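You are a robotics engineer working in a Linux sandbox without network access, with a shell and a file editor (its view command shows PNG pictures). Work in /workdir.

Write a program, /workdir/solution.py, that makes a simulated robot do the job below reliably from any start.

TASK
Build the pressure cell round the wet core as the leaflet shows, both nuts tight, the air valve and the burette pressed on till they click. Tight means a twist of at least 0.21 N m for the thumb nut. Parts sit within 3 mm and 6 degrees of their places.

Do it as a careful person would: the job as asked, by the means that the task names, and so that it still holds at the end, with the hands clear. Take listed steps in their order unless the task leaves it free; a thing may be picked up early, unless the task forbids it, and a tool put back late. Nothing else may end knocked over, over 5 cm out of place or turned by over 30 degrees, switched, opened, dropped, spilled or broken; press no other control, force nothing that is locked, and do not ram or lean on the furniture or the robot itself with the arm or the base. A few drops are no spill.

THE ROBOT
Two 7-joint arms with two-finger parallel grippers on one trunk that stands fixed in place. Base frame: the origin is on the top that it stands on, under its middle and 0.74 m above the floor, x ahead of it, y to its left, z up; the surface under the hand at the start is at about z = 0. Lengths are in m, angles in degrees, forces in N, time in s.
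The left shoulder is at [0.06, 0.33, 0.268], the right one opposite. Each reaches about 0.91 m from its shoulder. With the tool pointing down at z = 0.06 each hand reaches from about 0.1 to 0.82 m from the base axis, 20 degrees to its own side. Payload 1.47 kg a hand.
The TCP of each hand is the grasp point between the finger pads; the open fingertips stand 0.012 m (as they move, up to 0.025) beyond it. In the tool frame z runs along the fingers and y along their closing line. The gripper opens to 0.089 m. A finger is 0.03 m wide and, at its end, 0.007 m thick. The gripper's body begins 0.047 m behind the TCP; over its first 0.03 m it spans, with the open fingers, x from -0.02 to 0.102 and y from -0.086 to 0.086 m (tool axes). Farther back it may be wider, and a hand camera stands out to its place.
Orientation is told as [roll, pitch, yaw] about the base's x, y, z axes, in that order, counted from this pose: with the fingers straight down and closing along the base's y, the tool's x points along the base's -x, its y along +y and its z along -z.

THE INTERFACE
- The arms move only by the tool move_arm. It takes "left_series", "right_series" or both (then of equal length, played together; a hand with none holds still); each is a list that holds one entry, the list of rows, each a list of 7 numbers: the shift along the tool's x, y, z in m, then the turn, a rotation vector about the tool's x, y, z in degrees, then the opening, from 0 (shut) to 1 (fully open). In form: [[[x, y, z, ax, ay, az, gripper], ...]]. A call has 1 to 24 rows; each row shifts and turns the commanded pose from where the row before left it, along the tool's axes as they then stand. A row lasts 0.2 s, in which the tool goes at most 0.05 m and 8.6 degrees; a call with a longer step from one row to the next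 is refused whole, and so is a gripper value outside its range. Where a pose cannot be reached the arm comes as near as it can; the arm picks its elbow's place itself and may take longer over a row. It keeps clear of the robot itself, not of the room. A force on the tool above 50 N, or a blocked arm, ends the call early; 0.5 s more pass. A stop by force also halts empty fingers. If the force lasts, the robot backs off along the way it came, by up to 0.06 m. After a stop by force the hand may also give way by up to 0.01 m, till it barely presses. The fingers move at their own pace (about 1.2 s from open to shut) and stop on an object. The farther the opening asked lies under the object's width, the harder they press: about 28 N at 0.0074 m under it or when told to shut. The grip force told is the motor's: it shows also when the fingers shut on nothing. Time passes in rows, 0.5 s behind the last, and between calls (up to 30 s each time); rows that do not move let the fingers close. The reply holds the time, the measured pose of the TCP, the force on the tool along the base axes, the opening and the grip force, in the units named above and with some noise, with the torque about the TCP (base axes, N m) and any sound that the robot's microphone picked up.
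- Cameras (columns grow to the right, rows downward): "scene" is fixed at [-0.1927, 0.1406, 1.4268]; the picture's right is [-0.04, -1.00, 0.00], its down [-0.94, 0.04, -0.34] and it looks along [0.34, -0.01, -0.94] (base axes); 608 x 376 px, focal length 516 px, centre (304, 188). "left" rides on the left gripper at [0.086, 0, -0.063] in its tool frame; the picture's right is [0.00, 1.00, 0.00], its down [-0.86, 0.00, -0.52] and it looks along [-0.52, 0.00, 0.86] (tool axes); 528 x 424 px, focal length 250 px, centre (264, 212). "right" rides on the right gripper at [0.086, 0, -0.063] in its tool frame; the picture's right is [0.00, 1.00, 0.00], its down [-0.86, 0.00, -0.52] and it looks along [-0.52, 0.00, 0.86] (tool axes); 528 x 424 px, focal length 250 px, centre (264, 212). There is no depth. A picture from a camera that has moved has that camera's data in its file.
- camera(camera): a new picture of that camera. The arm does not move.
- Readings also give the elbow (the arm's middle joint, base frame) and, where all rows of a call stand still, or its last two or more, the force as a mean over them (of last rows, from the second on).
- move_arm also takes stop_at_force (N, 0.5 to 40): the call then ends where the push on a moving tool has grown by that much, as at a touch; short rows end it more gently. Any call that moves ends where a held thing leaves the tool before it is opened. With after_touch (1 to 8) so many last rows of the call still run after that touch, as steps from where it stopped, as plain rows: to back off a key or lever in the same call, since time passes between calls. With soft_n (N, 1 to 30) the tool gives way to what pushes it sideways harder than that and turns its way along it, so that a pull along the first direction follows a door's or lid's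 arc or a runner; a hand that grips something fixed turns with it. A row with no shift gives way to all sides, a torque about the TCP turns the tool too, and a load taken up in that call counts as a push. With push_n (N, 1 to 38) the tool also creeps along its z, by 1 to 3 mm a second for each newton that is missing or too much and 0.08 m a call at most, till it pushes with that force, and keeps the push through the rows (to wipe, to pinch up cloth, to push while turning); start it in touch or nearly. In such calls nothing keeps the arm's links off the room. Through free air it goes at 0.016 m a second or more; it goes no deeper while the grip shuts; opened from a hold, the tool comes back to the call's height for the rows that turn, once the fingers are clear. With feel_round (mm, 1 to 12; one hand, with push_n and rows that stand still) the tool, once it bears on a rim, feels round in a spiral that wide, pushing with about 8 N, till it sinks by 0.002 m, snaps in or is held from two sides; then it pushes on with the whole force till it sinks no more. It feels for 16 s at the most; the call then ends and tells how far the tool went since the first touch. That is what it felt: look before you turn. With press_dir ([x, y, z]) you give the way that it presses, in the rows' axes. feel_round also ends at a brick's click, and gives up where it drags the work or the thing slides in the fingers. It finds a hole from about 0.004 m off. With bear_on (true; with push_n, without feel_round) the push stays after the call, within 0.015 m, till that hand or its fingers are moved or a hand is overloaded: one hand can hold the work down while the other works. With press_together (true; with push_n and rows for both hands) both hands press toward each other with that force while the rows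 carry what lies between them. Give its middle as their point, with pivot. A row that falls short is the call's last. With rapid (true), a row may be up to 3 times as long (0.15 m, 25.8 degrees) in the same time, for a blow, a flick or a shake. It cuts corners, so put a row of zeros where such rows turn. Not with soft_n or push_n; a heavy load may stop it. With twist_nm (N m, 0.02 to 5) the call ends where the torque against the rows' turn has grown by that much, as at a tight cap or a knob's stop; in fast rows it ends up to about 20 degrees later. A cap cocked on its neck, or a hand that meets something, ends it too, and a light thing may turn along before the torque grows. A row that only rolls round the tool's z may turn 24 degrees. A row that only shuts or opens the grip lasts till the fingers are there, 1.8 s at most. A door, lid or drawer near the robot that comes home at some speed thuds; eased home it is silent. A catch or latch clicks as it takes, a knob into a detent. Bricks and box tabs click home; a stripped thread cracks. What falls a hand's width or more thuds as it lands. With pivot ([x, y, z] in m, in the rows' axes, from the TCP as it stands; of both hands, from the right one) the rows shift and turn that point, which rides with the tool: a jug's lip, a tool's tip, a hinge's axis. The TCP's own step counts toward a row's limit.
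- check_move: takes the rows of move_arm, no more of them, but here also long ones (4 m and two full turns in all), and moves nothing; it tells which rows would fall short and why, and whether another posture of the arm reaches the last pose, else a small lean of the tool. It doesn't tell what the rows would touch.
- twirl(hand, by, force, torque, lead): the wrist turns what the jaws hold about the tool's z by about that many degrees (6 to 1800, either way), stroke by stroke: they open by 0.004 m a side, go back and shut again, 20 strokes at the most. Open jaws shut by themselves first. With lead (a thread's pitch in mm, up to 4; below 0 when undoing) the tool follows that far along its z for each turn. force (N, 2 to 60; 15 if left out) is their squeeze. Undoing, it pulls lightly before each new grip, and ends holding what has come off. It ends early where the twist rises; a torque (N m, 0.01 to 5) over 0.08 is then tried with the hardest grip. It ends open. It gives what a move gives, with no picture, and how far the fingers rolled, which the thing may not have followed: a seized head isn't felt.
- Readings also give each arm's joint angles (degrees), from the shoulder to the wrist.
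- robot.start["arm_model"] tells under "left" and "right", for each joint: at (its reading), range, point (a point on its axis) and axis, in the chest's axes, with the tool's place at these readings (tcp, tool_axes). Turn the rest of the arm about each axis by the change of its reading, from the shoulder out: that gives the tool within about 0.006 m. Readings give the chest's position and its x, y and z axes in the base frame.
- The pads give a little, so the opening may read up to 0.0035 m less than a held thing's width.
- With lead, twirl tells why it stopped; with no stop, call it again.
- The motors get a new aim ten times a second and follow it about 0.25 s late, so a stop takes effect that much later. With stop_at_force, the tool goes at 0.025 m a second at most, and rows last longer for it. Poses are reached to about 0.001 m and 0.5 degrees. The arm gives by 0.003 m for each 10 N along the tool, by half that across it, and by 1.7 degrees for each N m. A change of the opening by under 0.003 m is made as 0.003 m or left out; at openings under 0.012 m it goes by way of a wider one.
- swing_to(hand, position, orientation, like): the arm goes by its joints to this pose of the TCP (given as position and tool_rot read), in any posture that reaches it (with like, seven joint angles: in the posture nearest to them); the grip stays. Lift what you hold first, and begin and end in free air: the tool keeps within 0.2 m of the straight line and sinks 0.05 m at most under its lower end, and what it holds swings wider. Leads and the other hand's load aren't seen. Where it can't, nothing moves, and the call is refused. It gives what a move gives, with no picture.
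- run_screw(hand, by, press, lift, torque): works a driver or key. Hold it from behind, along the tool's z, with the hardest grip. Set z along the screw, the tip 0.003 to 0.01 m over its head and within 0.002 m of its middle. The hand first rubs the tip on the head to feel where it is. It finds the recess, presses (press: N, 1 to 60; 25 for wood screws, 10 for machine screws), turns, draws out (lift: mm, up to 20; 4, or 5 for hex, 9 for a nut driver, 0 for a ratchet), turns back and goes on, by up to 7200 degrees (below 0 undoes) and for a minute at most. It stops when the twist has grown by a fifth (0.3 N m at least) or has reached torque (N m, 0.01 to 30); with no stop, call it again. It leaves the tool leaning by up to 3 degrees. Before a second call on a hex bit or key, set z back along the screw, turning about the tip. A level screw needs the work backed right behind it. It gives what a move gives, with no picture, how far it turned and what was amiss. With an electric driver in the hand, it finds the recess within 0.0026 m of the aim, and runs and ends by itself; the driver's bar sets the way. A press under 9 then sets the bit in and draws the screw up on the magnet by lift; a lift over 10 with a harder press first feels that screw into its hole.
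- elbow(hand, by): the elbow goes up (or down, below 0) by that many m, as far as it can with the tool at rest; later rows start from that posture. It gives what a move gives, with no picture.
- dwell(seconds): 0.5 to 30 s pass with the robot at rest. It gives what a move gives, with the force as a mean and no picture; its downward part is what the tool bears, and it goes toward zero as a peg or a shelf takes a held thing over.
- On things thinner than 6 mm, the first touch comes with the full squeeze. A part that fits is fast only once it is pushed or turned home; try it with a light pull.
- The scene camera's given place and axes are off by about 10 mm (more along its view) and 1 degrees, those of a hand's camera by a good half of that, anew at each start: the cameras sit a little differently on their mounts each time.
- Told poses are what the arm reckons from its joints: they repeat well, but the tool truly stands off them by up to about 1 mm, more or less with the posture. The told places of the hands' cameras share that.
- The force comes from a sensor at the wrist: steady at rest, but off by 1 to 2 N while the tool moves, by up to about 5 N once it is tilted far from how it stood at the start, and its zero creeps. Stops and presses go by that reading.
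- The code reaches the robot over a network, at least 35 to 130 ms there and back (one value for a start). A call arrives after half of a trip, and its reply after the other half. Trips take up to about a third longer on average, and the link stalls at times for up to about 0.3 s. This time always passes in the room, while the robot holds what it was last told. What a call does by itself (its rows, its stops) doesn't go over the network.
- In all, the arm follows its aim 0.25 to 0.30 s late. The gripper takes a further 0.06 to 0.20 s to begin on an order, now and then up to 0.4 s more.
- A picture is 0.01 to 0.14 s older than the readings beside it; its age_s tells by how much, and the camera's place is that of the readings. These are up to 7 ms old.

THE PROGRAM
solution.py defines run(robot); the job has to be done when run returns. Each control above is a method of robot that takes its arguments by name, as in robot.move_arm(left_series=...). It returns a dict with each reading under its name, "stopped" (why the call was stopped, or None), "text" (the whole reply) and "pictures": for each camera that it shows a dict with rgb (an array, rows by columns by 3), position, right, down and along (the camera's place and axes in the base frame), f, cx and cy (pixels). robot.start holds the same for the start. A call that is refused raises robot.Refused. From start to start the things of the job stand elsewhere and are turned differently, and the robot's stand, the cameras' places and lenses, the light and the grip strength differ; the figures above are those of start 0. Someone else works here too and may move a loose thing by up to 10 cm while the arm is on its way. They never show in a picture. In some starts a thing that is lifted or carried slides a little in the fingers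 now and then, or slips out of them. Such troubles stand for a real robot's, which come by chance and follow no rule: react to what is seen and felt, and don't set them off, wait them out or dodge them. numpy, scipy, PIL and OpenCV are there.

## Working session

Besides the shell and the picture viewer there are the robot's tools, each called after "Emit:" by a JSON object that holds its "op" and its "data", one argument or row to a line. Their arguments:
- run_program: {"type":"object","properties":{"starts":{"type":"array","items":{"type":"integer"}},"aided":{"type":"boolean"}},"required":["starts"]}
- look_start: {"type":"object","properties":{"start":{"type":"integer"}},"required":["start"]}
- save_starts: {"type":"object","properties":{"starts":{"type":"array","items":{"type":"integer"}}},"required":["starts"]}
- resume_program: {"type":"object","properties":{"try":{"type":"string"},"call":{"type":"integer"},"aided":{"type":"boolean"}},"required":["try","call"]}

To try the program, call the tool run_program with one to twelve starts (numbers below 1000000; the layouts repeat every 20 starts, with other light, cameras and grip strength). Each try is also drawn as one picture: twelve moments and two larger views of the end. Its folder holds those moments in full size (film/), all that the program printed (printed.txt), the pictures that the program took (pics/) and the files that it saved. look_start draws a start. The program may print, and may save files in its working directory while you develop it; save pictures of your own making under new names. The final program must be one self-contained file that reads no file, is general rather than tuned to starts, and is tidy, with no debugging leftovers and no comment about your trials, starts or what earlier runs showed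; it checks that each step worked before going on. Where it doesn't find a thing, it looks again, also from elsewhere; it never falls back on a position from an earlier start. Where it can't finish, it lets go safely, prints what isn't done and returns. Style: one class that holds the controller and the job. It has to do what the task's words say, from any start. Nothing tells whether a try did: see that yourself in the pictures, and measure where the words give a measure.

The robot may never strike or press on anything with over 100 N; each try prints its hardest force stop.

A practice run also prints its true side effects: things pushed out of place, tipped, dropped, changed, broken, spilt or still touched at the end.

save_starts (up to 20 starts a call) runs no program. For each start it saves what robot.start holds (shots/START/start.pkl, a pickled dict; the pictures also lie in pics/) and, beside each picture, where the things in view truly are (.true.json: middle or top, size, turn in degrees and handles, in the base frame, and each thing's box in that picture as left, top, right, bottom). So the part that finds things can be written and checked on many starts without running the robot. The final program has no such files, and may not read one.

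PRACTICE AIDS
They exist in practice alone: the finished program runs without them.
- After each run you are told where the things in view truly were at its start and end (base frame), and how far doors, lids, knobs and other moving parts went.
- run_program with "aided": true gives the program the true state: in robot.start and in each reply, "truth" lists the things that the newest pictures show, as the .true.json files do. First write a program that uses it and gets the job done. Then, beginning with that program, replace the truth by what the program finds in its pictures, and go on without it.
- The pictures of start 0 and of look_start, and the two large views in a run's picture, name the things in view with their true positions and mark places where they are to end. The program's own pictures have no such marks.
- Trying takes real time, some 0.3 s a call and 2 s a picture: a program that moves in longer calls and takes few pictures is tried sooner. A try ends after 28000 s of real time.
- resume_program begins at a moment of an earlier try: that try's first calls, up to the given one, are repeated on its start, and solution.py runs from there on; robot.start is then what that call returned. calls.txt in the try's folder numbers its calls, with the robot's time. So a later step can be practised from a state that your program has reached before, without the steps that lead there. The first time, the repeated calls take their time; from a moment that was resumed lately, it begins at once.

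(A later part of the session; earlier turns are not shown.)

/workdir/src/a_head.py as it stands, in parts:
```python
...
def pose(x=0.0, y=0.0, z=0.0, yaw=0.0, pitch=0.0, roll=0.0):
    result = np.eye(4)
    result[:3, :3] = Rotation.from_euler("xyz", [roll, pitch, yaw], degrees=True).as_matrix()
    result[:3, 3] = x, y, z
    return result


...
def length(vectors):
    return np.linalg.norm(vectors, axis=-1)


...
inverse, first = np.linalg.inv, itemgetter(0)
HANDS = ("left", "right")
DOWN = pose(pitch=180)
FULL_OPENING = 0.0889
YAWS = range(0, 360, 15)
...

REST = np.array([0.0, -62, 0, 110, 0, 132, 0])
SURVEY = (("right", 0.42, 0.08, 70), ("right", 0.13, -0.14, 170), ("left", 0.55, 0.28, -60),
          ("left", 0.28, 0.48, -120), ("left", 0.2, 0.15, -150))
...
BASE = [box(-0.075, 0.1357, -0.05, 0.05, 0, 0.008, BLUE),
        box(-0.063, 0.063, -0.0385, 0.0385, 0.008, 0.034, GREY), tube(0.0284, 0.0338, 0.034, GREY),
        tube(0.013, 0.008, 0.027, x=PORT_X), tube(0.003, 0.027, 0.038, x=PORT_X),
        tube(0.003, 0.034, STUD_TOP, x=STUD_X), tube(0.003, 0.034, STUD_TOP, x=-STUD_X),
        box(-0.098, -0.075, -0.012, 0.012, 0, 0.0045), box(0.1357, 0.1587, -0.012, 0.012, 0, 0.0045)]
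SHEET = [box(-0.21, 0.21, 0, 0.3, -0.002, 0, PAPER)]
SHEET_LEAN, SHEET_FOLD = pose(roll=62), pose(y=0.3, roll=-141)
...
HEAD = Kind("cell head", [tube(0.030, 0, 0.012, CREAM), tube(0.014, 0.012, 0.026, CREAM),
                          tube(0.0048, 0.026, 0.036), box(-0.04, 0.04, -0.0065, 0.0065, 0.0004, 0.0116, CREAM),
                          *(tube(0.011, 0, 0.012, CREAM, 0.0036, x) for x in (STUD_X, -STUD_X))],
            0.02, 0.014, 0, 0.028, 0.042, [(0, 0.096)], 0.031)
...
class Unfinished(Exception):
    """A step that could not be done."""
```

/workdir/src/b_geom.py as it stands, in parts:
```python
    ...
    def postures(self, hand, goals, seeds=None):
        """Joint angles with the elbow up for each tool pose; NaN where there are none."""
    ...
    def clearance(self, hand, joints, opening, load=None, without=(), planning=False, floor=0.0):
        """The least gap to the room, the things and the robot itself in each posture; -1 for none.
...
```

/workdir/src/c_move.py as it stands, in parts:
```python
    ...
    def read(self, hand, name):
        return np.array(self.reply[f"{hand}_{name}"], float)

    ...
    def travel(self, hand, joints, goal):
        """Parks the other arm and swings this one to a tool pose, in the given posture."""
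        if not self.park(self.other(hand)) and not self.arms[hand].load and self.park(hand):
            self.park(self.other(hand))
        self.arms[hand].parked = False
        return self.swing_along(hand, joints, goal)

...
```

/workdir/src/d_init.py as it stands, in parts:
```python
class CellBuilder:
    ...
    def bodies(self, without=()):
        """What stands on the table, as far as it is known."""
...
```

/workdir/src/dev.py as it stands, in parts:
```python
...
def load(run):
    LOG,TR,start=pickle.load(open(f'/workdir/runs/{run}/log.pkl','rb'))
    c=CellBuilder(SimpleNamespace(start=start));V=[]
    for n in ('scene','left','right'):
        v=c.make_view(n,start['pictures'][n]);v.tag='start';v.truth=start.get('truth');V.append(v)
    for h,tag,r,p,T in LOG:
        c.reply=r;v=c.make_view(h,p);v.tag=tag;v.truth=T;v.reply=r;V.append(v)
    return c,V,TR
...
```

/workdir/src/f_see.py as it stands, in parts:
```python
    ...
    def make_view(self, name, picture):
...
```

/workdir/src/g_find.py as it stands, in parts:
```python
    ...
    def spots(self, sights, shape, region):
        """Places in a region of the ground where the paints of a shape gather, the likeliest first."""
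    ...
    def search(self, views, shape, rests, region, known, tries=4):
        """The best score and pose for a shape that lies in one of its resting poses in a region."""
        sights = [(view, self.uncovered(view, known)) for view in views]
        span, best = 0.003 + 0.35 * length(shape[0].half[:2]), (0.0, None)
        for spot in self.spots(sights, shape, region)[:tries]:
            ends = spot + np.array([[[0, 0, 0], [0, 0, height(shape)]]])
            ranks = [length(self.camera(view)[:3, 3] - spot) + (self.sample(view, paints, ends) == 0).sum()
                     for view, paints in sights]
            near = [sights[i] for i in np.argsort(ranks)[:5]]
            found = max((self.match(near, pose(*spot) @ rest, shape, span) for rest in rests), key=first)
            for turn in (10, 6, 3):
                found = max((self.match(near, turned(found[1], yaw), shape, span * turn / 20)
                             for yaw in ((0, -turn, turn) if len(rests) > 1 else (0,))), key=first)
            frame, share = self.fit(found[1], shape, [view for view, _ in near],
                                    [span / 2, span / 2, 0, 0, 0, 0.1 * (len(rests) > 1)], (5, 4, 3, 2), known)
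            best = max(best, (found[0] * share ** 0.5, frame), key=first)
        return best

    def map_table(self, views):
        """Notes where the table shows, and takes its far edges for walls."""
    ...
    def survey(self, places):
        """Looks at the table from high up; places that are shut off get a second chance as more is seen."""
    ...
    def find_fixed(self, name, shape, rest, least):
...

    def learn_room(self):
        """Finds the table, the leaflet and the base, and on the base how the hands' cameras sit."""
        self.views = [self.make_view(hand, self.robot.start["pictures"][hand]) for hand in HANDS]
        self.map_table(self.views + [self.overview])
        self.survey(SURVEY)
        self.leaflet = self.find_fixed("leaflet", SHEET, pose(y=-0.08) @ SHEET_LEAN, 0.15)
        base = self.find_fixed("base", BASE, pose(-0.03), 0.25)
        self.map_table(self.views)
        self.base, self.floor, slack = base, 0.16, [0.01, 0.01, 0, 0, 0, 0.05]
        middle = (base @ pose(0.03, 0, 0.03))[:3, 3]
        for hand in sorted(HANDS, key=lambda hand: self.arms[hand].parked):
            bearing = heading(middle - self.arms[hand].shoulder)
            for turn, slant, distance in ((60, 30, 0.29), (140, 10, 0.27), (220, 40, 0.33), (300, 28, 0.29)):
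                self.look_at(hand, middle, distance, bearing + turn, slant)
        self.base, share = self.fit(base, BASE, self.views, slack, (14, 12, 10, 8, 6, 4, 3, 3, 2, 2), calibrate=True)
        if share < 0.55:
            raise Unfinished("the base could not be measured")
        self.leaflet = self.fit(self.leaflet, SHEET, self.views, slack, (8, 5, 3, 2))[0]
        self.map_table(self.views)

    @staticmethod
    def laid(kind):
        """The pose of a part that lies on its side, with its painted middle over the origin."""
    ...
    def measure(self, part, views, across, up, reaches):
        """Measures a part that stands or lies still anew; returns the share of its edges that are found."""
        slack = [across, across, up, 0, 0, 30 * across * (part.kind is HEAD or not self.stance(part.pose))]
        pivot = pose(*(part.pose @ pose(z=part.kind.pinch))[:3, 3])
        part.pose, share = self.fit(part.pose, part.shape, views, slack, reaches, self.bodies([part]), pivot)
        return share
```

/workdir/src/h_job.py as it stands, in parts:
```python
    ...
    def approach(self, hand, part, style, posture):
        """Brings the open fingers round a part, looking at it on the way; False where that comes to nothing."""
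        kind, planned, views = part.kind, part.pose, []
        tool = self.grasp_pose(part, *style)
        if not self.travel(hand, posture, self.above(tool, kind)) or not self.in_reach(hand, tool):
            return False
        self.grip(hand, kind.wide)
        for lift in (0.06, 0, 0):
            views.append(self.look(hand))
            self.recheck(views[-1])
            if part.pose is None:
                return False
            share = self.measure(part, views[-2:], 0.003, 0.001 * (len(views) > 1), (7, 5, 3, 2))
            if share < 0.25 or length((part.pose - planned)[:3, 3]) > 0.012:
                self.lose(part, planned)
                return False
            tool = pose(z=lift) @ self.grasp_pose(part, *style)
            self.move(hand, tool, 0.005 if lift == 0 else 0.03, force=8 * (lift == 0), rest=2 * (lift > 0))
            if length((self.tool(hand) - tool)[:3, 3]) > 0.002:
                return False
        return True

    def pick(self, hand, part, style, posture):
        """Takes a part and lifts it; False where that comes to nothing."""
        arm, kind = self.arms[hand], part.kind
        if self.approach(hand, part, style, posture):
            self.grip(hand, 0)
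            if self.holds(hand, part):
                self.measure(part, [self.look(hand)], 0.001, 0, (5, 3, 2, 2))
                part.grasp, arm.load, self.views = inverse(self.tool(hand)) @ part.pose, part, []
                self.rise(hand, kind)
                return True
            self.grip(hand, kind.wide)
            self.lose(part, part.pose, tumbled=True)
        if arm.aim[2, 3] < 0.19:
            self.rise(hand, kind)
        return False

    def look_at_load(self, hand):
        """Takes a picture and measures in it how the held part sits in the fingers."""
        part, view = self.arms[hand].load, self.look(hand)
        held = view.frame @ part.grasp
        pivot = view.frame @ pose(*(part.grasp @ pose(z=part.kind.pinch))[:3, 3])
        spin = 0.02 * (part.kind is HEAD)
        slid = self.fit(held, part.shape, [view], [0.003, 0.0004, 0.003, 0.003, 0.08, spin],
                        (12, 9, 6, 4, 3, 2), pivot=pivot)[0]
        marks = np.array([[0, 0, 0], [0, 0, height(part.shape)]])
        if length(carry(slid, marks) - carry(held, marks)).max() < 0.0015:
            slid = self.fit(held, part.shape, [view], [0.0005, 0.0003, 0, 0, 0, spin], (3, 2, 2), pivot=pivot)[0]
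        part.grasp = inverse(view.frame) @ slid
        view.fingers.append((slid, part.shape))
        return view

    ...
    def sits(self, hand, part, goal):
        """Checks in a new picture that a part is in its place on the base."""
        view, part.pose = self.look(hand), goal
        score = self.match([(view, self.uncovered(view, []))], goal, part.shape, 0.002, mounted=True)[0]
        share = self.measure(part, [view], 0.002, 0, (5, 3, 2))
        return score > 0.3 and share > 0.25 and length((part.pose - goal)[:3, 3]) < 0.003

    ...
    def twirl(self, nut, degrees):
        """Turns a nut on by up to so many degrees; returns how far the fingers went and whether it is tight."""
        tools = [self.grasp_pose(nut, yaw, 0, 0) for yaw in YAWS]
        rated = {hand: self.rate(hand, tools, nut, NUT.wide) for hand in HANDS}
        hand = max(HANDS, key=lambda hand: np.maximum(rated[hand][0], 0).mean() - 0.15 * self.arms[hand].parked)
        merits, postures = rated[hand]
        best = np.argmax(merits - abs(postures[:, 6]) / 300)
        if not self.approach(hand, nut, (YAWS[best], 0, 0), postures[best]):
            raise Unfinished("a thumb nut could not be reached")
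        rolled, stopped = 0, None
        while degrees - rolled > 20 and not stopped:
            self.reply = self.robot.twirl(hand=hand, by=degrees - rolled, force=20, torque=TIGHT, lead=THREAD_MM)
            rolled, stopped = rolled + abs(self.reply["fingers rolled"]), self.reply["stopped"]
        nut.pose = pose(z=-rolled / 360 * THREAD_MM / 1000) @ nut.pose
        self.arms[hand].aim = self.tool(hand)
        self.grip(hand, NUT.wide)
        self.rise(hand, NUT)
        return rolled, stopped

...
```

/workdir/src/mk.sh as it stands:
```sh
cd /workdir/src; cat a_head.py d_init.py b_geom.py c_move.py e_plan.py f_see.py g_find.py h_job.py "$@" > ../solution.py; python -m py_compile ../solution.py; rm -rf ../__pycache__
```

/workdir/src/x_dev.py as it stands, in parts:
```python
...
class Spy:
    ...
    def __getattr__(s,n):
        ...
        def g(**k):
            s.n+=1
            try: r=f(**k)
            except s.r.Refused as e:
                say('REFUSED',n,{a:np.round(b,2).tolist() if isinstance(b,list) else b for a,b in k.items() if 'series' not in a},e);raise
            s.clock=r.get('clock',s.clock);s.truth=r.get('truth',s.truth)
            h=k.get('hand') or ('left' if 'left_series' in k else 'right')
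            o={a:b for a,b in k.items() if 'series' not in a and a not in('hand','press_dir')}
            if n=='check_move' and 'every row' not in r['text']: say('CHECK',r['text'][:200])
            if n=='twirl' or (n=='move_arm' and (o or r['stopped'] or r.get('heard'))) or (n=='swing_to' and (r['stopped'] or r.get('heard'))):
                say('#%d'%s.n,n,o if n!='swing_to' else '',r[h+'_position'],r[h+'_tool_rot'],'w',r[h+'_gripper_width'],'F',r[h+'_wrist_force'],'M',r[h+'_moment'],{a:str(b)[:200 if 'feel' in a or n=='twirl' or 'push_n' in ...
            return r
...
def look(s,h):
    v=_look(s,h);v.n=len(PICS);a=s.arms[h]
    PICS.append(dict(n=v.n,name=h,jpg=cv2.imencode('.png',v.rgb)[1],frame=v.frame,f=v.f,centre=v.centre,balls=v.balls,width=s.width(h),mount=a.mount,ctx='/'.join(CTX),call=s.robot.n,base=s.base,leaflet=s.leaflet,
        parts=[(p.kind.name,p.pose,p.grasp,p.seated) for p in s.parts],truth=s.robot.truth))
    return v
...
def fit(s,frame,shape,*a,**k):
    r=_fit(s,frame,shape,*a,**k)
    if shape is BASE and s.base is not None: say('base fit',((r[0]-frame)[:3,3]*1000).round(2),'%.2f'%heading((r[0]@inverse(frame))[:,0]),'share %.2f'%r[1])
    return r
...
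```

```bash
cd /workdir && grep -v "REFUSED\|> find_parts\|> pick\|> approach\|< \|> release\|> deliver" runs/018_start60/trace.txt | cut -c1-210 | head -230
```

```text
 > learn_room () t=0 #0
   FAILED park (left)
   FAILED park (right)
   FAILED park (left)
   FAILED park (right)
   FAILED park (right)
   FAILED park (left)
   FAILED park (right)
   FAILED park (left)
   FAILED park (right)
   FAILED park (right)
   search [] 7 (0.3066,P[ 0.4565 -0.0615  0.    ]/62)
   search [] 7 (0.5813,P[0.4133 0.1786 0.    ]/0)
   FAILED park (right)
   FAILED park (right)
   FAILED park (right)
   FAILED park (left)
   FAILED park (right)
   FAILED park (left)
   FAILED park (right)
   FAILED park (left)
   FAILED park (left)
   FAILED park (right)
   FAILED park (left)
   FAILED park (right)
   FAILED park (left)
   FAILED park (right)
   base fit [0.7  2.44 0.  ] -0.08 share 0.78
 > install (porous disc,P[0.   0.   0.03]/0) t=171 #333
     search ['cell head'] 15 (0.5826,P[0.4703 0.0871 0.    ]/0)
     search ['wet core'] 15 (0.5864,P[0.5657 0.237  0.    ]/0)
     search ['porous disc'] 15 (0.652,P[0.2216 0.1338 0.    ]/0)
     search ['seal collar'] 15 (0.4784,P[0.7284 0.2057 0.    ]/0)
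     search ['seal sleeve'] 15 (0.504,P[0.3601 0.4578 0.    ]/0)
     search ['air valve'] 15 (0.5763,P[0.2977 0.2652 0.011 ]/90)
     search ['burette'] 15 (0.3182,P[ 0.3207 -0.136   0.    ]/0)
     search ['thumb nut'] 15 (0.7116,P[0.2026 0.0219 0.    ]/0)
     search ['thumb nut'] 15 (0.5424,P[ 0.2437 -0.0431  0.    ]/0)
     search ['spacer'] 15 (0.571,P[0.1073 0.219  0.    ]/0)
     search ['spacer'] 15 (0.485,P[ 0.1591 -0.0783  0.    ]/0)
     FAILED park (right)
     FAILED park (right)
     FAILED travel (left,[61 20  0 93 -1 61  0],P[ 0.3492 -0.19    0.2257]/6)
     FAILED park (right)
     FAILED park (right)
     FAILED travel (left,[60 20  0 93 -3 62 20],P[ 0.366  -0.1769  0.2257]/6)
     FAILED park (right)
     FAILED park (right)
     FAILED travel (left,[ 63  19   0  94   1  61 -19],P[ 0.3291 -0.1965  0.2257]/6)
     FAILED look_at (left,arr,0.33,119.2,25)
     search ['burette'] 16 (0.3239,P[ 0.3205 -0.1355  0.    ]/0)
     FAILED park (right)
     FAILED park (right)
     search ['burette'] 17 (0.3049,P[ 0.3195 -0.1338  0.    ]/0)
     FAILED park (right)
     FAILED park (left)
     search ['burette'] 18 (0.4178,P[ 0.3191 -0.1337  0.    ]/0)
   plan (porous disc,P[0.414  0.1811 0.03  ]/0,set()) = (right,(105,0,0),[ 71   6   0 115   0  59 146])
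       FAILED park (left)
       FAILED park (right)
       measure (porous disc,(view16)) P[0.2244 0.1344 0.    ]/0 0.9167
       measure (porous disc,(view16,view17)) P[ 0.2242  0.1349 -0.0001]/0 0.9086
       #516 move_arm {'stop_at_force': 8} [0.2241, 0.1343, 0.0279] [0.1, 0.2, 105.2] w 0.0669 F [0.0, 0.2, 0.3] M [-0.03, 0.02, 0.01] {}
       lose (porous disc,P[ 0.2242  0.1349 -0.0001]/0) = None
     search ['porous disc'] 1 (0.4585,P[0.2418 0.2122 0.    ]/0)
   plan (porous disc,P[0.414  0.1811 0.03  ]/0,set()) = (right,(180,0,0),[72 21  0 95  0 65 71])
       FAILED park (left)
       FAILED park (right)
       measure (porous disc,(view19)) P[0.243  0.2086 0.    ]/0 0.863
       measure (porous disc,(view19,view20)) P[ 0.2426  0.2081 -0.0002]/0 0.9096
       #549 move_arm {'stop_at_force': 8} [0.2429, 0.2089, 0.0277] [0.1, -0.1, 179.8] w 0.0669 F [-0.3, 0.2, 0.3] M [-0.03, -0.03, 0.02] {}
       measure (porous disc,(view20,view21)) P[0.2424 0.208  0.0006]/0 0.7106
       #551 move_arm {'stop_at_force': 8} [0.2426, 0.2089, 0.0288] [0.1, -0.1, 179.8] w 0.0669 F [-0.4, 0.3, 0.2] M [-0.04, -0.05, 0.01] {}
     measure (porous disc,(view22)) P[0.2417 0.2091 0.0006]/0 0.7436
     > insert (right,porous disc,P[0.414  0.1811 0.03  ]/0) t=328 #564
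       load view23 shift [0.09 0.   0.  ] turn [-0.  0. -0.]
       load view24 shift [ 0.13  0.01 -0.  ] turn [-0. -0.  0.]
       base fit [-0.26 -0.21  0.45] 0.13 share 0.80
       settle (right,P[0.4144 0.1808 0.0657]/0) = P[ 0.      0.0002 -0.    ]/0
       #569 move_arm {'stop_at_force': 4} [0.4145, 0.1808, 0.0589] [0.1, -0.1, 179.8] w 0.0524 F [0.0, 0.2, 0.4] M [-0.05, 0.03, 0.01] {'stopped': 'stopped in row 6 (right hand): the force on t'}
       proud 0.2 side [0.09 0.01]
       proud 0.2 side [0.09 0.01]
     match 0.83
     measure (porous disc,(view25)) P[0.4149 0.1816 0.0305]/0 0.9474
     sits (right,porous disc,P[0.4138 0.1809 0.0305]/0) = True
 > install (seal sleeve,P[0.    0.    0.034]/0) t=337 #572
   plan (seal sleeve,P[0.414  0.1811 0.034 ]/0,set()) = (left,(210,0,0),[-28 -27   0 147   0  60   2])
       measure (seal sleeve,(view26)) P[0.3604 0.4565 0.    ]/0 0.7381
       measure (seal sleeve,(view26,view27)) P[ 0.3601  0.4573 -0.0007]/0 0.7797
       #580 move_arm {'stop_at_force': 8} [0.3459, 0.4803, 0.0312] [0.0, 0.0, -150.1] w 0.0216 F [-0.2, 0.0, -0.2] M [-0.02, -0.03, 0.0] {}
       measure (seal sleeve,(view27,view28)) P[0.3599 0.458  0.0001]/0 0.7662
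       #582 move_arm {'stop_at_force': 8} [0.3461, 0.4811, 0.0324] [0.0, 0.1, -150.1] w 0.0216 F [-0.1, -0.3, 0.1] M [0.03, -0.03, 0.0] {}
     measure (seal sleeve,(view29)) P[0.3599 0.4581 0.0001]/0 0.3819
     > insert (left,seal sleeve,P[0.414  0.1811 0.034 ]/0) t=356 #587
       load view30 shift [-3.44 -0.35  2.71] turn [-0.  -2.4 -0. ]
       load view31 shift [-0.01 -0.06  0.  ] turn [-0.  0.  0.]
       base fit [-0.97  0.72 -0.17] 0.21 share 0.75
       settle (left,P[0.4075 0.2076 0.0784]/3) = P[0.0004 0.     0.0002]/0
       #594 move_arm {'stop_at_force': 4} [0.4079, 0.2078, 0.0744] [-0.2, 2.5, -164.7] w 0.0064 F [-0.3, -0.2, -0.4] M [0.01, -0.06, 0.0] {'stopped': 'stopped in row 5 (left hand): the force on th'}
       proud 5.5 side [0.33 0.24]
       proud 5.5 side [0.33 0.24]
       > feel_round (left,10) t=363 #594
         #595 move_arm {'push_n': 10, 'feel_round': 3} [0.4061, 0.2079, 0.0662] [0.6, 1.1, -166.1] w 0.0064 F [-0.3, -0.1, 1.0] M [0.03, 0.01, 0.01] {'stopped': 'stopped in row 2 (left hand): it sank and bears 
       proud -2.3 side [-2.82 -0.46]
     match 0.33
     measure (seal sleeve,(view32)) P[0.4121 0.1816 0.0338]/0 0.5652
     sits (left,seal sleeve,P[0.4131 0.1818 0.0338]/0) = True
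 > install (wet core,P[0.    0.    0.041]/0) t=369 #598
   plan (wet core,P[0.414  0.1811 0.041 ]/0,set()) = (left,(180,0,0),[ 10   9   0 108   0  63  10])
       measure (wet core,(view33)) P[0.5644 0.2357 0.    ]/0 0.5929
       measure (wet core,(view33,view34)) P[ 0.5632  0.2366 -0.0007]/0 0.6877
       #605 move_arm {'stop_at_force': 8} [0.5633, 0.2366, 0.0448] [0.0, 0.0, 179.9] w 0.0675 F [0.1, 0.0, -0.3] M [-0.02, 0.0, 0.0] {}
       measure (wet core,(view34,view35)) P[0.5636 0.2371 0.0003]/0 0.638
       #607 move_arm {'stop_at_force': 8} [0.5635, 0.2378, 0.0456] [0.0, 0.0, 179.9] w 0.0675 F [-0.2, -0.1, -0.1] M [0.0, -0.03, -0.01] {}
     measure (wet core,(view36)) P[0.5636 0.2386 0.0003]/0 0.6204
     > insert (left,wet core,P[0.414  0.1811 0.041 ]/0) t=392 #613
       load view37 shift [-0.24 -0.4   0.  ] turn [ 0.  0. -0.]
       load view38 shift [ 0.03 -0.11  0.  ] turn [ 0.  0. -0.]
       base fit [-1.85  0.35 -0.54] 0.10 share 0.74
       settle (left,P[0.4137 0.1799 0.0966]/0) = P[0.0003 0.0001 0.0002]/0
       #619 move_arm {'stop_at_force': 4} [0.4139, 0.1797, 0.0949] [-0.1, 0.1, -135.0] w 0.0532 F [-0.4, 0.6, -0.6] M [-0.05, -0.01, 0.01] {'stopped': 'stopped in row 4 (left hand): the force on th'}
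       proud 8.8 side [ 0.15 -0.08]
       proud 8.8 side [ 0.15 -0.08]
       > feel_round (left,10) t=397 #619
         #620 move_arm {'push_n': 10, 'feel_round': 3} [0.4131, 0.1816, 0.087] [-0.4, 0.4, -134.6] w 0.0532 F [-0.4, -0.2, -1.7] M [0.0, 0.0, 0.0] {'stopped': 'stopped in row 2 (left hand): it sank and bears ag
       proud 0.9 side [-0.66  2.15]
     match 0.79
     measure (wet core,(view39)) P[0.4132 0.1823 0.0405]/0 0.9565
     sits (left,wet core,P[0.4122 0.1814 0.0405]/0) = True
 > install (seal collar,P[0.     0.     0.0825]/0) t=405 #623
   plan (seal collar,P[0.414  0.1811 0.0825]/0,set()) = (left,(255,0,0),[10 40  0 64  0 76 85])
       measure (seal collar,(view40)) P[0.7264 0.2048 0.    ]/0 0.8137
       measure (seal collar,(view40,view41)) P[ 0.7254  0.2043 -0.0017]/0 0.7735
       #630 move_arm {'stop_at_force': 8} [0.7018, 0.2098, 0.033] [0.0, -0.2, -105.0] w 0.0277 F [-0.2, -0.1, -0.3] M [0.0, -0.04, 0.0] {}
       measure (seal collar,(view41,view42)) P[ 0.7252  0.2045 -0.0007]/0 0.759
       #632 move_arm {'stop_at_force': 8} [0.7017, 0.2099, 0.0342] [0.1, -0.2, -105.0] w 0.0277 F [0.0, -0.2, -0.1] M [0.01, -0.02, -0.01] {}
     measure (seal collar,(view43)) P[ 0.7225  0.2046 -0.0007]/0 0.7737
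     > insert (left,seal collar,P[0.414  0.1811 0.0825]/0) t=423 #637
       load view44 shift [ 0.21 -0.12 -0.  ] turn [-0. -0.  0.]
       load view45 shift [-0.18  0.01 -0.  ] turn [-0.  0.  0.]
       base fit [-0.16  0.1  -0.25] 0.15 share 0.73
       settle (left,P[0.4134 0.2025 0.1286]/0) = P[-0.0006  0.0005 -0.0008]/0
       #644 move_arm {'stop_at_force': 4} [0.4131, 0.2026, 0.1254] [0.2, -0.1, 179.9] w 0.0123 F [-0.7, 0.0, 1.0] M [0.01, -0.05, 0.0] {'stopped': 'stopped in row 4 (left hand): the force on th'}
       proud 8.3 side [-0.35  0.04]
       proud 8.3 side [-0.35  0.04]
       > feel_round (left,10) t=430 #644
         #645 move_arm {'push_n': 10, 'feel_round': 3} [0.4113, 0.2019, 0.1175] [0.0, 0.0, -179.6] w 0.0123 F [-0.4, 0.2, 1.1] M [0.02, -0.07, 0.0] {'stopped': 'stopped in row 2 (left hand): it sank and bears a
       proud 0.3 side [-1.9  -0.53]
     match 0.83
     measure (seal collar,(view46)) P[0.4121 0.1798 0.0823]/0 0.7437
     sits (left,seal collar,P[0.4139 0.1812 0.0823]/0) = True
 > install (cell head,P[0.    0.    0.096]/0) t=442 #648
   plan (cell head,P[0.414  0.1811 0.096 ]/0,set()) = (left,(150,0,0),[ 31   2   0 117   0  60   1])
       measure (cell head,(view47)) P[0.4689 0.0877 0.    ]/0 0.7316
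       measure (cell head,(view47,view48)) P[ 0.4691  0.0884 -0.001 ]/0 0.715
       #655 move_arm {'stop_at_force': 8} [0.4691, 0.0886, 0.0372] [0.1, -0.1, 150.1] w 0.0417 F [-0.2, -0.1, 0.0] M [-0.01, -0.05, 0.0] {}
       measure (cell head,(view48,view49)) P[ 0.4694  0.0889 -0.0004]/0 0.6789
       #657 move_arm {'stop_at_force': 8} [0.4704, 0.0897, 0.0386] [0.1, 0.0, 150.1] w 0.0417 F [-0.4, 0.0, -0.2] M [-0.01, -0.07, -0.01] {}
     measure (cell head,(view50)) P[ 0.4703  0.0915 -0.0004]/0 0.6954
     > insert (left,cell head,P[0.414  0.1811 0.096 ]/0) t=458 #662
       load view51 shift [-0.03  0.08 -0.  ] turn [ 0.   0.  -0.1]
       load view52 shift [ 0.19  0.03 -0.  ] turn [-0.   0.   0.1]
       base fit [-0.1  -0.45  0.1 ] 0.05 share 0.92
       settle (left,P[0.4122 0.1803 0.1693]/0) = P[0.0001 0.0001 0.0002]/0
       #669 move_arm {'stop_at_force': 4} [0.4126, 0.1806, 0.1345] [0.1, 0.0, 103.1] w 0.0277 F [-0.5, 0.1, 0.3] M [-0.04, -0.02, 0.01] {'stopped': 'stopped in row 19 (left hand): the force on t'}
       proud -0.8 side [0.39 0.33]
       proud -0.8 side [0.39 0.33]
     match 0.85
     measure (cell head,(view53)) P[0.414  0.1802 0.0961]/0 0.6867
     sits (left,cell head,P[0.414  0.1806 0.0961]/0) = True
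 > install (spacer,P[0.0475 0.     0.108 ]/0) t=470 #672
   plan (spacer,P[0.3806 0.1474 0.108 ]/0,set()) = (left,(345,40,0),[  36  -39    0  157   14   99 -161])
       measure (spacer,(view54)) P[0.1083 0.2188 0.    ]/0 0.925
       measure (spacer,(view54,view55)) P[0.1083 0.2186 0.0001]/0 0.8911
       #679 move_arm {'stop_at_force': 8} [0.1136, 0.2179, 0.0311] [0.1, 40.0, -14.9] w 0.0336 F [-0.4, 0.1, -0.7] M [-0.02, 0.02, -0.02] {}
       measure (spacer,(view55,view56)) P[0.1082 0.2184 0.0003]/0 0.8082
       #681 move_arm {'stop_at_force': 8} [0.1134, 0.218, 0.0311] [0.1, 40.0, -14.9] w 0.0336 F [-0.4, 0.0, -0.7] M [0.0, 0.01, -0.04] {}
     measure (spacer,(view57)) P[0.1081 0.2175 0.0003]/0 0.6418
     > insert (left,spacer,P[0.3806 0.1474 0.108 ]/0) t=485 #686
       load view58 shift [-1.65 -0.18  0.77] turn [-0.  -2.6  0. ]
       load view59 shift [-0.06 -0.02 -0.  ] turn [0. 0. 0.]
       base fit [ 0.05 -0.13 -0.05] -0.20 share 0.94
       settle (left,P[0.382  0.1532 0.1622]/43) = P[ 0.0005  0.0003 -0.0002]/0
       #693 move_arm {'stop_at_force': 4} [0.3822, 0.1531, 0.1387] [-0.2, 42.5, 60.1] w 0.0199 F [-0.6, -0.2, 1.2] M [0.04, -0.09, 0.04] {'stopped': 'stopped in row 14 (left hand): the force on t'}
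       proud -1.5 side [ 0.36 -0.07]
       proud -1.5 side [ 0.36 -0.07]
     match 0.72
     measure (spacer,(view60)) P[0.38   0.1473 0.1079]/0 0.9412
     sits (left,spacer,P[0.3805 0.1474 0.1079]/0) = True
 > install (spacer,P[-0.0475  0.      0.108 ]/0) t=496 #696
   plan (spacer,P[0.4475 0.2148 0.108 ]/0,set()) = (left,(0,0,0),[  76   -7    0  130    0   57 -104])
       measure (spacer,(view61)) P[ 0.1581 -0.078   0.    ]/0 0.8
       measure (spacer,(view61,view62)) P[ 0.1579 -0.0782 -0.0001]/0 0.8585
       #703 move_arm {'stop_at_force': 8} [0.1582, -0.0776, 0.027] [0.1, 0.0, 0.1] w 0.0339 F [-0.4, 0.1, -0.1] M [-0.03, -0.07, -0.01] {}
       measure (spacer,(view62,view63)) P[ 0.1578 -0.0786  0.0006]/0 0.8165
       #705 move_arm {'stop_at_force': 8} [0.158, -0.0779, 0.0279] [0.0, 0.0, 0.1] w 0.0339 F [-0.1, -0.2, -0.3] M [0.02, -0.02, -0.01] {}
     measure (spacer,(view64)) P[ 0.1578 -0.0799  0.0006]/0 0.7273
     > insert (left,spacer,P[0.4475 0.2148 0.108 ]/0) t=512 #710
       load view65 shift [-0.01 -0.08  0.  ] turn [ 0. -0.  0.]
       load view66 shift [ 0.08 -0.09  0.  ] turn [ 0. -0.  0.]
       base fit [-0.83 -1.58 -0.91] 0.08 share 0.91
       settle (left,P[0.4449 0.2146 0.1564]/0) = P[-0.0006  0.0005  0.0004]/0
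       #717 move_arm {'stop_at_force': 4} [0.4459, 0.2146, 0.1356] [0.1, 0.0, 60.3] w 0.0199 F [0.0, -1.3, 1.4] M [0.0, -0.04, 0.0] {'stopped': 'stopped in row 13 (left hand): the force on t'}
       proud 1.2 side [0.94 0.03]
       proud 1.2 side [0.94 0.03]
     match 0.83
     measure (spacer,(view67)) P[0.4464 0.2134 0.1071]/0 0.7805
     sits (left,spacer,P[0.4467 0.2132 0.1071]/0) = True
 > install (thumb nut,P[0.0475 0.     0.124 ]/0) t=524 #720
   plan (thumb nut,P[0.3806 0.1474 0.124 ]/0,set()) = (left,(330,0,0),[  65  -24    0  145    0   59 -145])
       measure (thumb nut,(view68)) P[0.2008 0.0238 0.    ]/0 0.9123
       measure (thumb nut,(view68,view69)) P[ 0.2007  0.0233 -0.0003]/0 0.8286
       #727 move_arm {'stop_at_force': 8} [0.2007, 0.024, 0.0282] [0.2, 0.1, -29.8] w 0.0409 F [-0.2, -0.1, -0.2] M [-0.01, -0.03, 0.0] {}
       measure (thumb nut,(view69,view70)) P[ 0.2012  0.0223 -0.0005]/0 0.7908
       #729 move_arm {'stop_at_force': 8} [0.2018, 0.0228, 0.0283] [0.2, 0.0, -29.8] w 0.0409 F [-0.3, -0.5, -0.3] M [0.06, -0.06, -0.01] {}
     measure (thumb nut,(view71)) P[ 0.2006  0.0213 -0.0005]/0 0.8721
     > insert (left,thumb nut,P[0.3806 0.1474 0.124 ]/0) t=540 #734
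       load view72 shift [-0.18  0.01  0.  ] turn [-0.  0.  0.]
       load view73 shift [-0.04 -0.02  0.  ] turn [-0.  0.  0.]
       base fit [-0.98 -0.66 -0.69] 0.08 share 0.85
       settle (left,P[0.3787 0.1483 0.158 ]/0) = P[-0.0003 -0.0001  0.0003]/0
       #741 move_arm {'stop_at_force': 4} [0.3794, 0.1471, 0.1522] [0.2, 0.1, 30.3] w 0.0277 F [-0.1, -0.4, 0.1] M [0.0, -0.09, -0.02] {'stopped': 'stopped in row 5 (left hand): the force on th'}
       proud 0.2 side [ 0.69 -1.28]
       proud 0.2 side [ 0.69 -1.28]
     match 0.83
     measure (thumb nut,(view74)) P[0.38   0.1459 0.1233]/0 0.8684
     sits (left,thumb nut,P[0.3796 0.1467 0.1233]/0) = True
 > install (thumb nut,P[-0.0475  0.      0.124 ]/0) t=549 #744
   plan (thumb nut,P[0.4475 0.2148 0.124 ]/0,set()) = (left,(330,0,0),[  64   -8    0  131    0   57 -146])
       measure (thumb nut,(view75)) P[ 0.2415 -0.041   0.    ]/0 0.8772
```

```bash
cd /workdir && grep -c check_move runs/018_start60/calls.txt; python - <<'E'
import re
def sub(f,a,b):
    s=open('src/'+f).read();assert s.count(a)==1,(f,a,s.count(a));open('src/'+f,'w').write(s.replace(a,b))
sub('a_head.py','REST = np.array([0.0, -62, 0, 110, 0, 132, 0])','REST = np.array([0.0, -52, 0, 107, 0, 125, 0])')
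s=open('src/g_find.py').read()
a=s.index('    def learn_room');b=s.index('    @staticmethod\n    def laid')
s=s[:a]+'''    def circle_base(self, hand):
        """Takes pictures of the base from above, with the wrist rolled all round."""
        views, middle = [], self.base @ pose(0.03)
        for shift, z, rolls in ((0.05, 0.3, (90,)), (-0.05, 0.3, (-90,)), (0, 0.185, (-135, -45, 45, 135))):
            goals = [pose(shift, -shift, z) @ middle @ pose(yaw=yaw) @ DOWN for yaw in YAWS]
            joints = self.postures(hand, goals)
            free = np.flatnonzero(self.clearance(hand, joints, FULL_OPENING, planning=True, floor=self.floor) > 0.025)
            for roll in rolls if len(free) else ():
                best = free[abs(joints[free, 6] - roll).argmin()]
                if self.travel(hand, joints[best], goals[best]):
                    views.append(self.look(hand))
        return views

    def learn_room(self):
        """Finds the table, the leaflet and the base, and on the base how the hands' cameras sit."""
        self.views = [self.make_view(hand, self.robot.start["pictures"][hand]) for hand in HANDS]
        self.map_table(self.views + [self.overview])
        self.survey(SURVEY)
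        self.leaflet = self.find_fixed("leaflet", SHEET, pose(y=-0.08) @ SHEET_LEAN, 0.15)
        self.base = self.find_fixed("base", BASE, pose(-0.03), 0.25)
        self.map_table(self.views)
        self.floor, slack = 0.15, [0.01, 0.01, 0, 0, 0, 0.05]
        rounds = [self.circle_base(hand) for hand in sorted(HANDS, key=lambda hand: self.arms[hand].parked)]
        self.base, share = self.fit(self.base, BASE, self.views, slack, (14, 12, 10, 8, 6, 4, 3), calibrate=True)
        if share < 0.5:
            raise Unfinished("the base could not be measured")
        for views in rounds:
            if len(views) > 3:
                self.fit(self.base, BASE, views, [0.01, 0.01, 0, 0.002, 0.002, 0.05], (6, 4, 3, 3, 2, 2, 2),
                         calibrate=True)
        self.base = self.fit(self.base, BASE, sum(rounds, []), slack, (4, 3, 2))[0]
        self.leaflet = self.fit(self.leaflet, SHEET, self.views, slack, (8, 5, 3, 2))[0]
        self.map_table(self.views)

'''+s[b:]
open('src/g_find.py','w').write(s)
sub('g_find.py','for spot in self.spots(sights, shape, region)[:tries]:','for spot in self.spots(sights, shape, region)[:tries] if views else ():')
sub('h_job.py','best = np.argmax(merits - abs(postures[:, 6]) / 300)','best = np.argmax(merits - abs(np.nan_to_num(postures[:, 6])) / 300)')
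sub('h_job.py','0.003, 0.001 * (len(views) > 1), (7, 5, 3, 2))','0.003, 0, (7, 5, 3, 2))')
sub('h_job.py','self.measure(part, [self.look(hand)], 0.001, 0, (5, 3, 2, 2))','self.measure(part, [self.look(hand)], 0.003, 0, (7, 5, 3, 2, 2))')
s=open('src/h_job.py').read()
a=s.index('        spin = 0.02');b=s.index('        part.grasp = inverse(view.frame) @ slid')
s=s[:a]+'''        spin, others = 0.02 * (part.kind is HEAD), self.bodies()
        slid, share = self.fit(held, part.shape, [view], [0.002, 0.0005, 0, 0, 0, spin], (9, 6, 4, 3, 2), others, pivot)
        if length((slid - held)[:3, 3] @ view.frame[:3, :3:2]) > 0.0007 or share < 0.3:
            slid = self.fit(held, part.shape, [view], [0.002, 0.0004, 0.003, 0.003, 0.06, spin],
                            (12, 9, 6, 4, 3, 2), others, pivot)[0]
'''+s[b:]
open('src/h_job.py','w').write(s)
sub('h_job.py','return score > 0.3 and','return score > 0.2 and')
sub('x_dev.py','''            s.n+=1
            try: r=f(**k)''','''            try: r=f(**k)''')
sub('x_dev.py','''            s.clock=r.get''','''            s.n+=1;s.clock=r.get''')
E
sh src/mk.sh x_dev.py; python - <<'E'
import json,glob
for s in range(20):
    T={}
    for f in glob.glob(f'/workdir/shots/{s}/pics/*.true.json'):
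        d=json.load(open(f));d=d if isinstance(d,list) else d.get('things',d)
        for t in d: T[(t['name'],tuple(t['centre']))]=t
    print(s,' '.join(f"{n.split()[-1][:4]}({c[0]:.2f},{c[1]:.2f})" for (n,c),t in sorted(T.items())))
E
```

```text
19
0 valv(0.28,0.25) bure(0.32,-0.13) head(0.47,0.09) leaf(0.53,-0.12) disc(0.22,0.13) coll(0.73,0.20) slee(0.36,0.46) spac(0.11,0.22) spac(0.16,-0.08) nut(0.20,0.02) nut(0.24,-0.04) core(0.56,0.23)
1 valv(0.42,0.07) bure(0.22,0.06) head(0.34,0.27) leaf(0.63,-0.03) disc(0.64,0.32) coll(0.57,0.23) slee(0.44,0.38) spac(0.16,-0.01) spac(0.19,0.11) nut(0.13,0.15) nut(0.37,0.03) core(0.57,0.41)
2 valv(0.58,0.20) bure(0.19,-0.01) head(0.40,0.43) leaf(0.56,-0.09) disc(0.30,0.25) coll(0.76,0.22) slee(0.60,0.45) spac(0.12,0.19) spac(0.34,0.01) nut(0.26,0.10) nut(0.40,0.32) core(0.47,0.09)
3 valv(0.30,-0.07) bure(0.26,0.05) head(0.26,0.24) leaf(0.57,-0.07) disc(0.52,0.17) coll(0.37,0.42) slee(0.64,0.47) spac(0.26,-0.13) spac(0.47,0.10) nut(0.13,0.02) nut(0.37,0.01) core(0.67,0.29)
4 valv(0.44,0.05) bure(0.29,-0.02) head(0.49,0.34) leaf(0.63,0.01) disc(0.52,0.14) coll(0.64,0.28) slee(0.69,0.48) spac(0.12,-0.02) spac(0.21,-0.22) nut(0.31,0.19) nut(0.38,-0.01) core(0.36,0.47)
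5 valv(0.12,0.21) bure(0.13,-0.04) head(0.35,0.30) leaf(0.62,-0.04) disc(0.37,-0.01) coll(0.56,0.26) slee(0.45,0.37) spac(0.14,0.06) spac(0.16,-0.20) nut(0.05,-0.18) nut(0.07,-0.11) core(0.49,0.14)
6 valv(0.24,-0.02) bure(0.30,0.00) head(0.26,0.38) leaf(0.55,-0.08) disc(0.53,0.42) coll(0.59,0.35) slee(0.50,0.15) spac(0.21,0.09) spac(0.27,0.25) nut(0.17,-0.12) nut(0.44,0.01) core(0.64,0.22)
7 valv(0.35,-0.02) bure(0.20,-0.00) head(0.48,0.36) leaf(0.56,-0.09) disc(0.35,0.24) coll(0.52,0.13) slee(0.67,0.25) spac(0.11,0.11) spac(0.38,-0.07) nut(0.27,-0.18) nut(0.28,0.15) core(0.58,0.57)
8 valv(0.39,0.19) bure(0.07,-0.10) head(0.22,0.13) leaf(0.54,-0.11) disc(0.45,0.10) coll(0.23,0.34) slee(0.42,0.38) spac(0.12,-0.13) spac(0.14,-0.04) nut(0.27,-0.15) nut(0.34,-0.07) core(0.56,0.28)
9 valv(0.45,0.07) bure(0.19,0.04) head(0.35,0.27) leaf(0.55,-0.12) disc(0.48,0.30) coll(0.28,0.39) slee(0.57,0.38) spac(0.37,0.05) spac(0.54,0.07) nut(0.24,0.10) nut(0.27,0.04) core(0.56,0.24)
10 valv(0.48,0.05) bure(0.25,0.07) head(0.33,0.23) leaf(0.52,-0.13) disc(0.46,0.34) coll(0.71,0.15) slee(0.62,0.18) spac(0.22,0.18) spac(0.40,0.06) nut(0.26,-0.03) nut(0.51,0.10) core(0.79,0.35)
11 valv(0.30,-0.12) bure(0.20,-0.01) head(0.36,-0.02) leaf(0.65,-0.01) disc(0.51,0.34) coll(0.49,0.10) slee(0.39,0.35) spac(0.24,-0.06) spac(0.25,0.24) nut(0.11,0.11) nut(0.27,0.11) core(0.65,0.34)
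12 valv(0.18,-0.12) bure(0.26,-0.01) head(0.41,0.36) leaf(0.53,-0.12) disc(0.60,0.43) coll(0.53,0.14) slee(0.67,0.24) spac(0.25,0.05) spac(0.30,0.16) nut(0.31,-0.04) nut(0.34,0.20) core(0.44,0.06)
13 valv(0.37,-0.13) bure(0.12,-0.02) head(0.24,0.18) leaf(0.62,0.01) disc(0.47,0.41) coll(0.61,0.41) slee(0.45,0.10) spac(0.36,-0.01) nut(0.21,0.06) nut(0.28,-0.07) core(0.39,0.52)
14 valv(0.01,-0.21) bure(0.26,-0.20) head(0.12,-0.04) leaf(0.50,0.02) disc(0.33,-0.07) coll(0.17,0.19) slee(0.23,0.31) spac(0.04,-0.15) spac(0.28,0.15) nut(0.28,-0.27) nut(0.35,-0.18) core(0.31,0.45)
15 valv(0.47,0.05) bure(0.32,-0.06) head(0.30,0.18) leaf(0.54,-0.09) disc(0.52,0.43) coll(0.68,0.32) slee(0.40,0.35) spac(0.27,0.04) spac(0.40,0.02) nut(0.14,0.08) nut(0.50,0.09) core(0.52,0.28)
16 valv(0.28,0.11) bure(0.23,-0.17) head(0.09,0.09) leaf(0.52,0.00) disc(0.13,0.52) coll(0.11,0.23) slee(0.35,0.39) spac(0.02,0.21) spac(0.36,0.09) nut(0.09,-0.01) nut(0.31,-0.00) core(0.32,0.23)
17 valv(0.28,-0.05) bure(0.06,-0.05) head(0.00,0.20) leaf(0.53,-0.07) disc(0.25,0.39) coll(0.22,0.19) slee(0.56,0.31) spac(0.22,-0.03) spac(0.33,-0.22) nut(0.11,0.13) nut(0.19,-0.28) core(0.31,0.46)
18 valv(0.43,0.18) bure(0.25,-0.02) head(0.22,0.27) leaf(0.53,-0.03) disc(0.39,0.41) coll(0.52,0.24) slee(0.60,0.29) spac(0.07,-0.02) spac(0.19,0.01) nut(0.16,0.07) nut(0.27,-0.21) core(0.28,0.39)
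19 valv(0.41,0.04) bure(0.16,-0.01) head(0.36,0.43) leaf(0.61,-0.03) disc(0.38,0.28) coll(0.65,0.37) slee(0.53,0.43) spac(0.18,-0.15) spac(0.32,0.21) nut(0.15,0.05) nut(0.43,0.10) core(0.51,0.32)
```

Emit:
{"op": "run_program", "data": {
  "starts": [70]
}}

```text
start 70: the program ran to its end; ended at 1072 s after 550 calls; force stops 0; side effects: none; picture: runs/020_start70/film.png
truly, at the start (base frame, m): porous disc middle [0.461, 0.341, 0.006], turned 85.0 degrees; seal sleeve middle [0.62, 0.184, 0.008], turned 127.0 degrees; wet core middle [0.793, 0.35, 0.025], turned 179.0 degrees; seal collar middle [0.714, 0.147, 0.007], turned -121.0 degrees; cell head middle [0.325, 0.231, 0.018], turned -120.0 degrees; spacer middle [0.216, 0.179, 0.005], turned -36.0 degrees; spacer middle [0.396, 0.057, 0.005], turned 74.0 degrees; air valve middle [0.476, 0.047, 0.011], turned -102.0 degrees; burette middle [0.253, 0.072, 0.064], turned 117.0 degrees; thumb nut middle [0.507, 0.099, 0.008], turned 156.0 degrees; thumb nut middle [0.262, -0.032, 0.008], turned -2.0 degrees; leaflet middle [0.517, -0.127, 0.133], turned -134.0 degrees
truly, at the end (base frame, m): seal sleeve middle [0.415, 0.18, 0.042], turned 81.0 degrees; wet core middle [0.415, 0.18, 0.066], turned -166.0 degrees; seal collar middle [0.415, 0.18, 0.089], turned 162.0 degrees; cell head middle [0.414, 0.18, 0.113], turned -135.0 degrees; spacer middle [0.381, 0.146, 0.112], turned -21.0 degrees; air valve middle [0.414, 0.18, 0.144], turned 149.0 degrees; burette middle [0.339, 0.106, 0.092], turned 117.0 degrees; thumb nut middle [0.38, 0.147, 0.125], turned -133.0 degrees; thumb nut middle [0.447, 0.214, 0.125], turned 61.0 degrees
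install (porous disc) t=62 #38; install (seal sleeve) t=106 #63; install (wet core) t=133 #87; install (seal collar) t=163 #111; install (cell head) t=193 #136; install (spacer) t=220 #159; install (spacer) t=343 #269; install (thumb nut) t=376 #296; install (thumb nut) t=409 #321; tighten () t=441 #346; install (air valve) t=977 #492; install (burette) t=1027 #520; END t=1072 cpu=65
```

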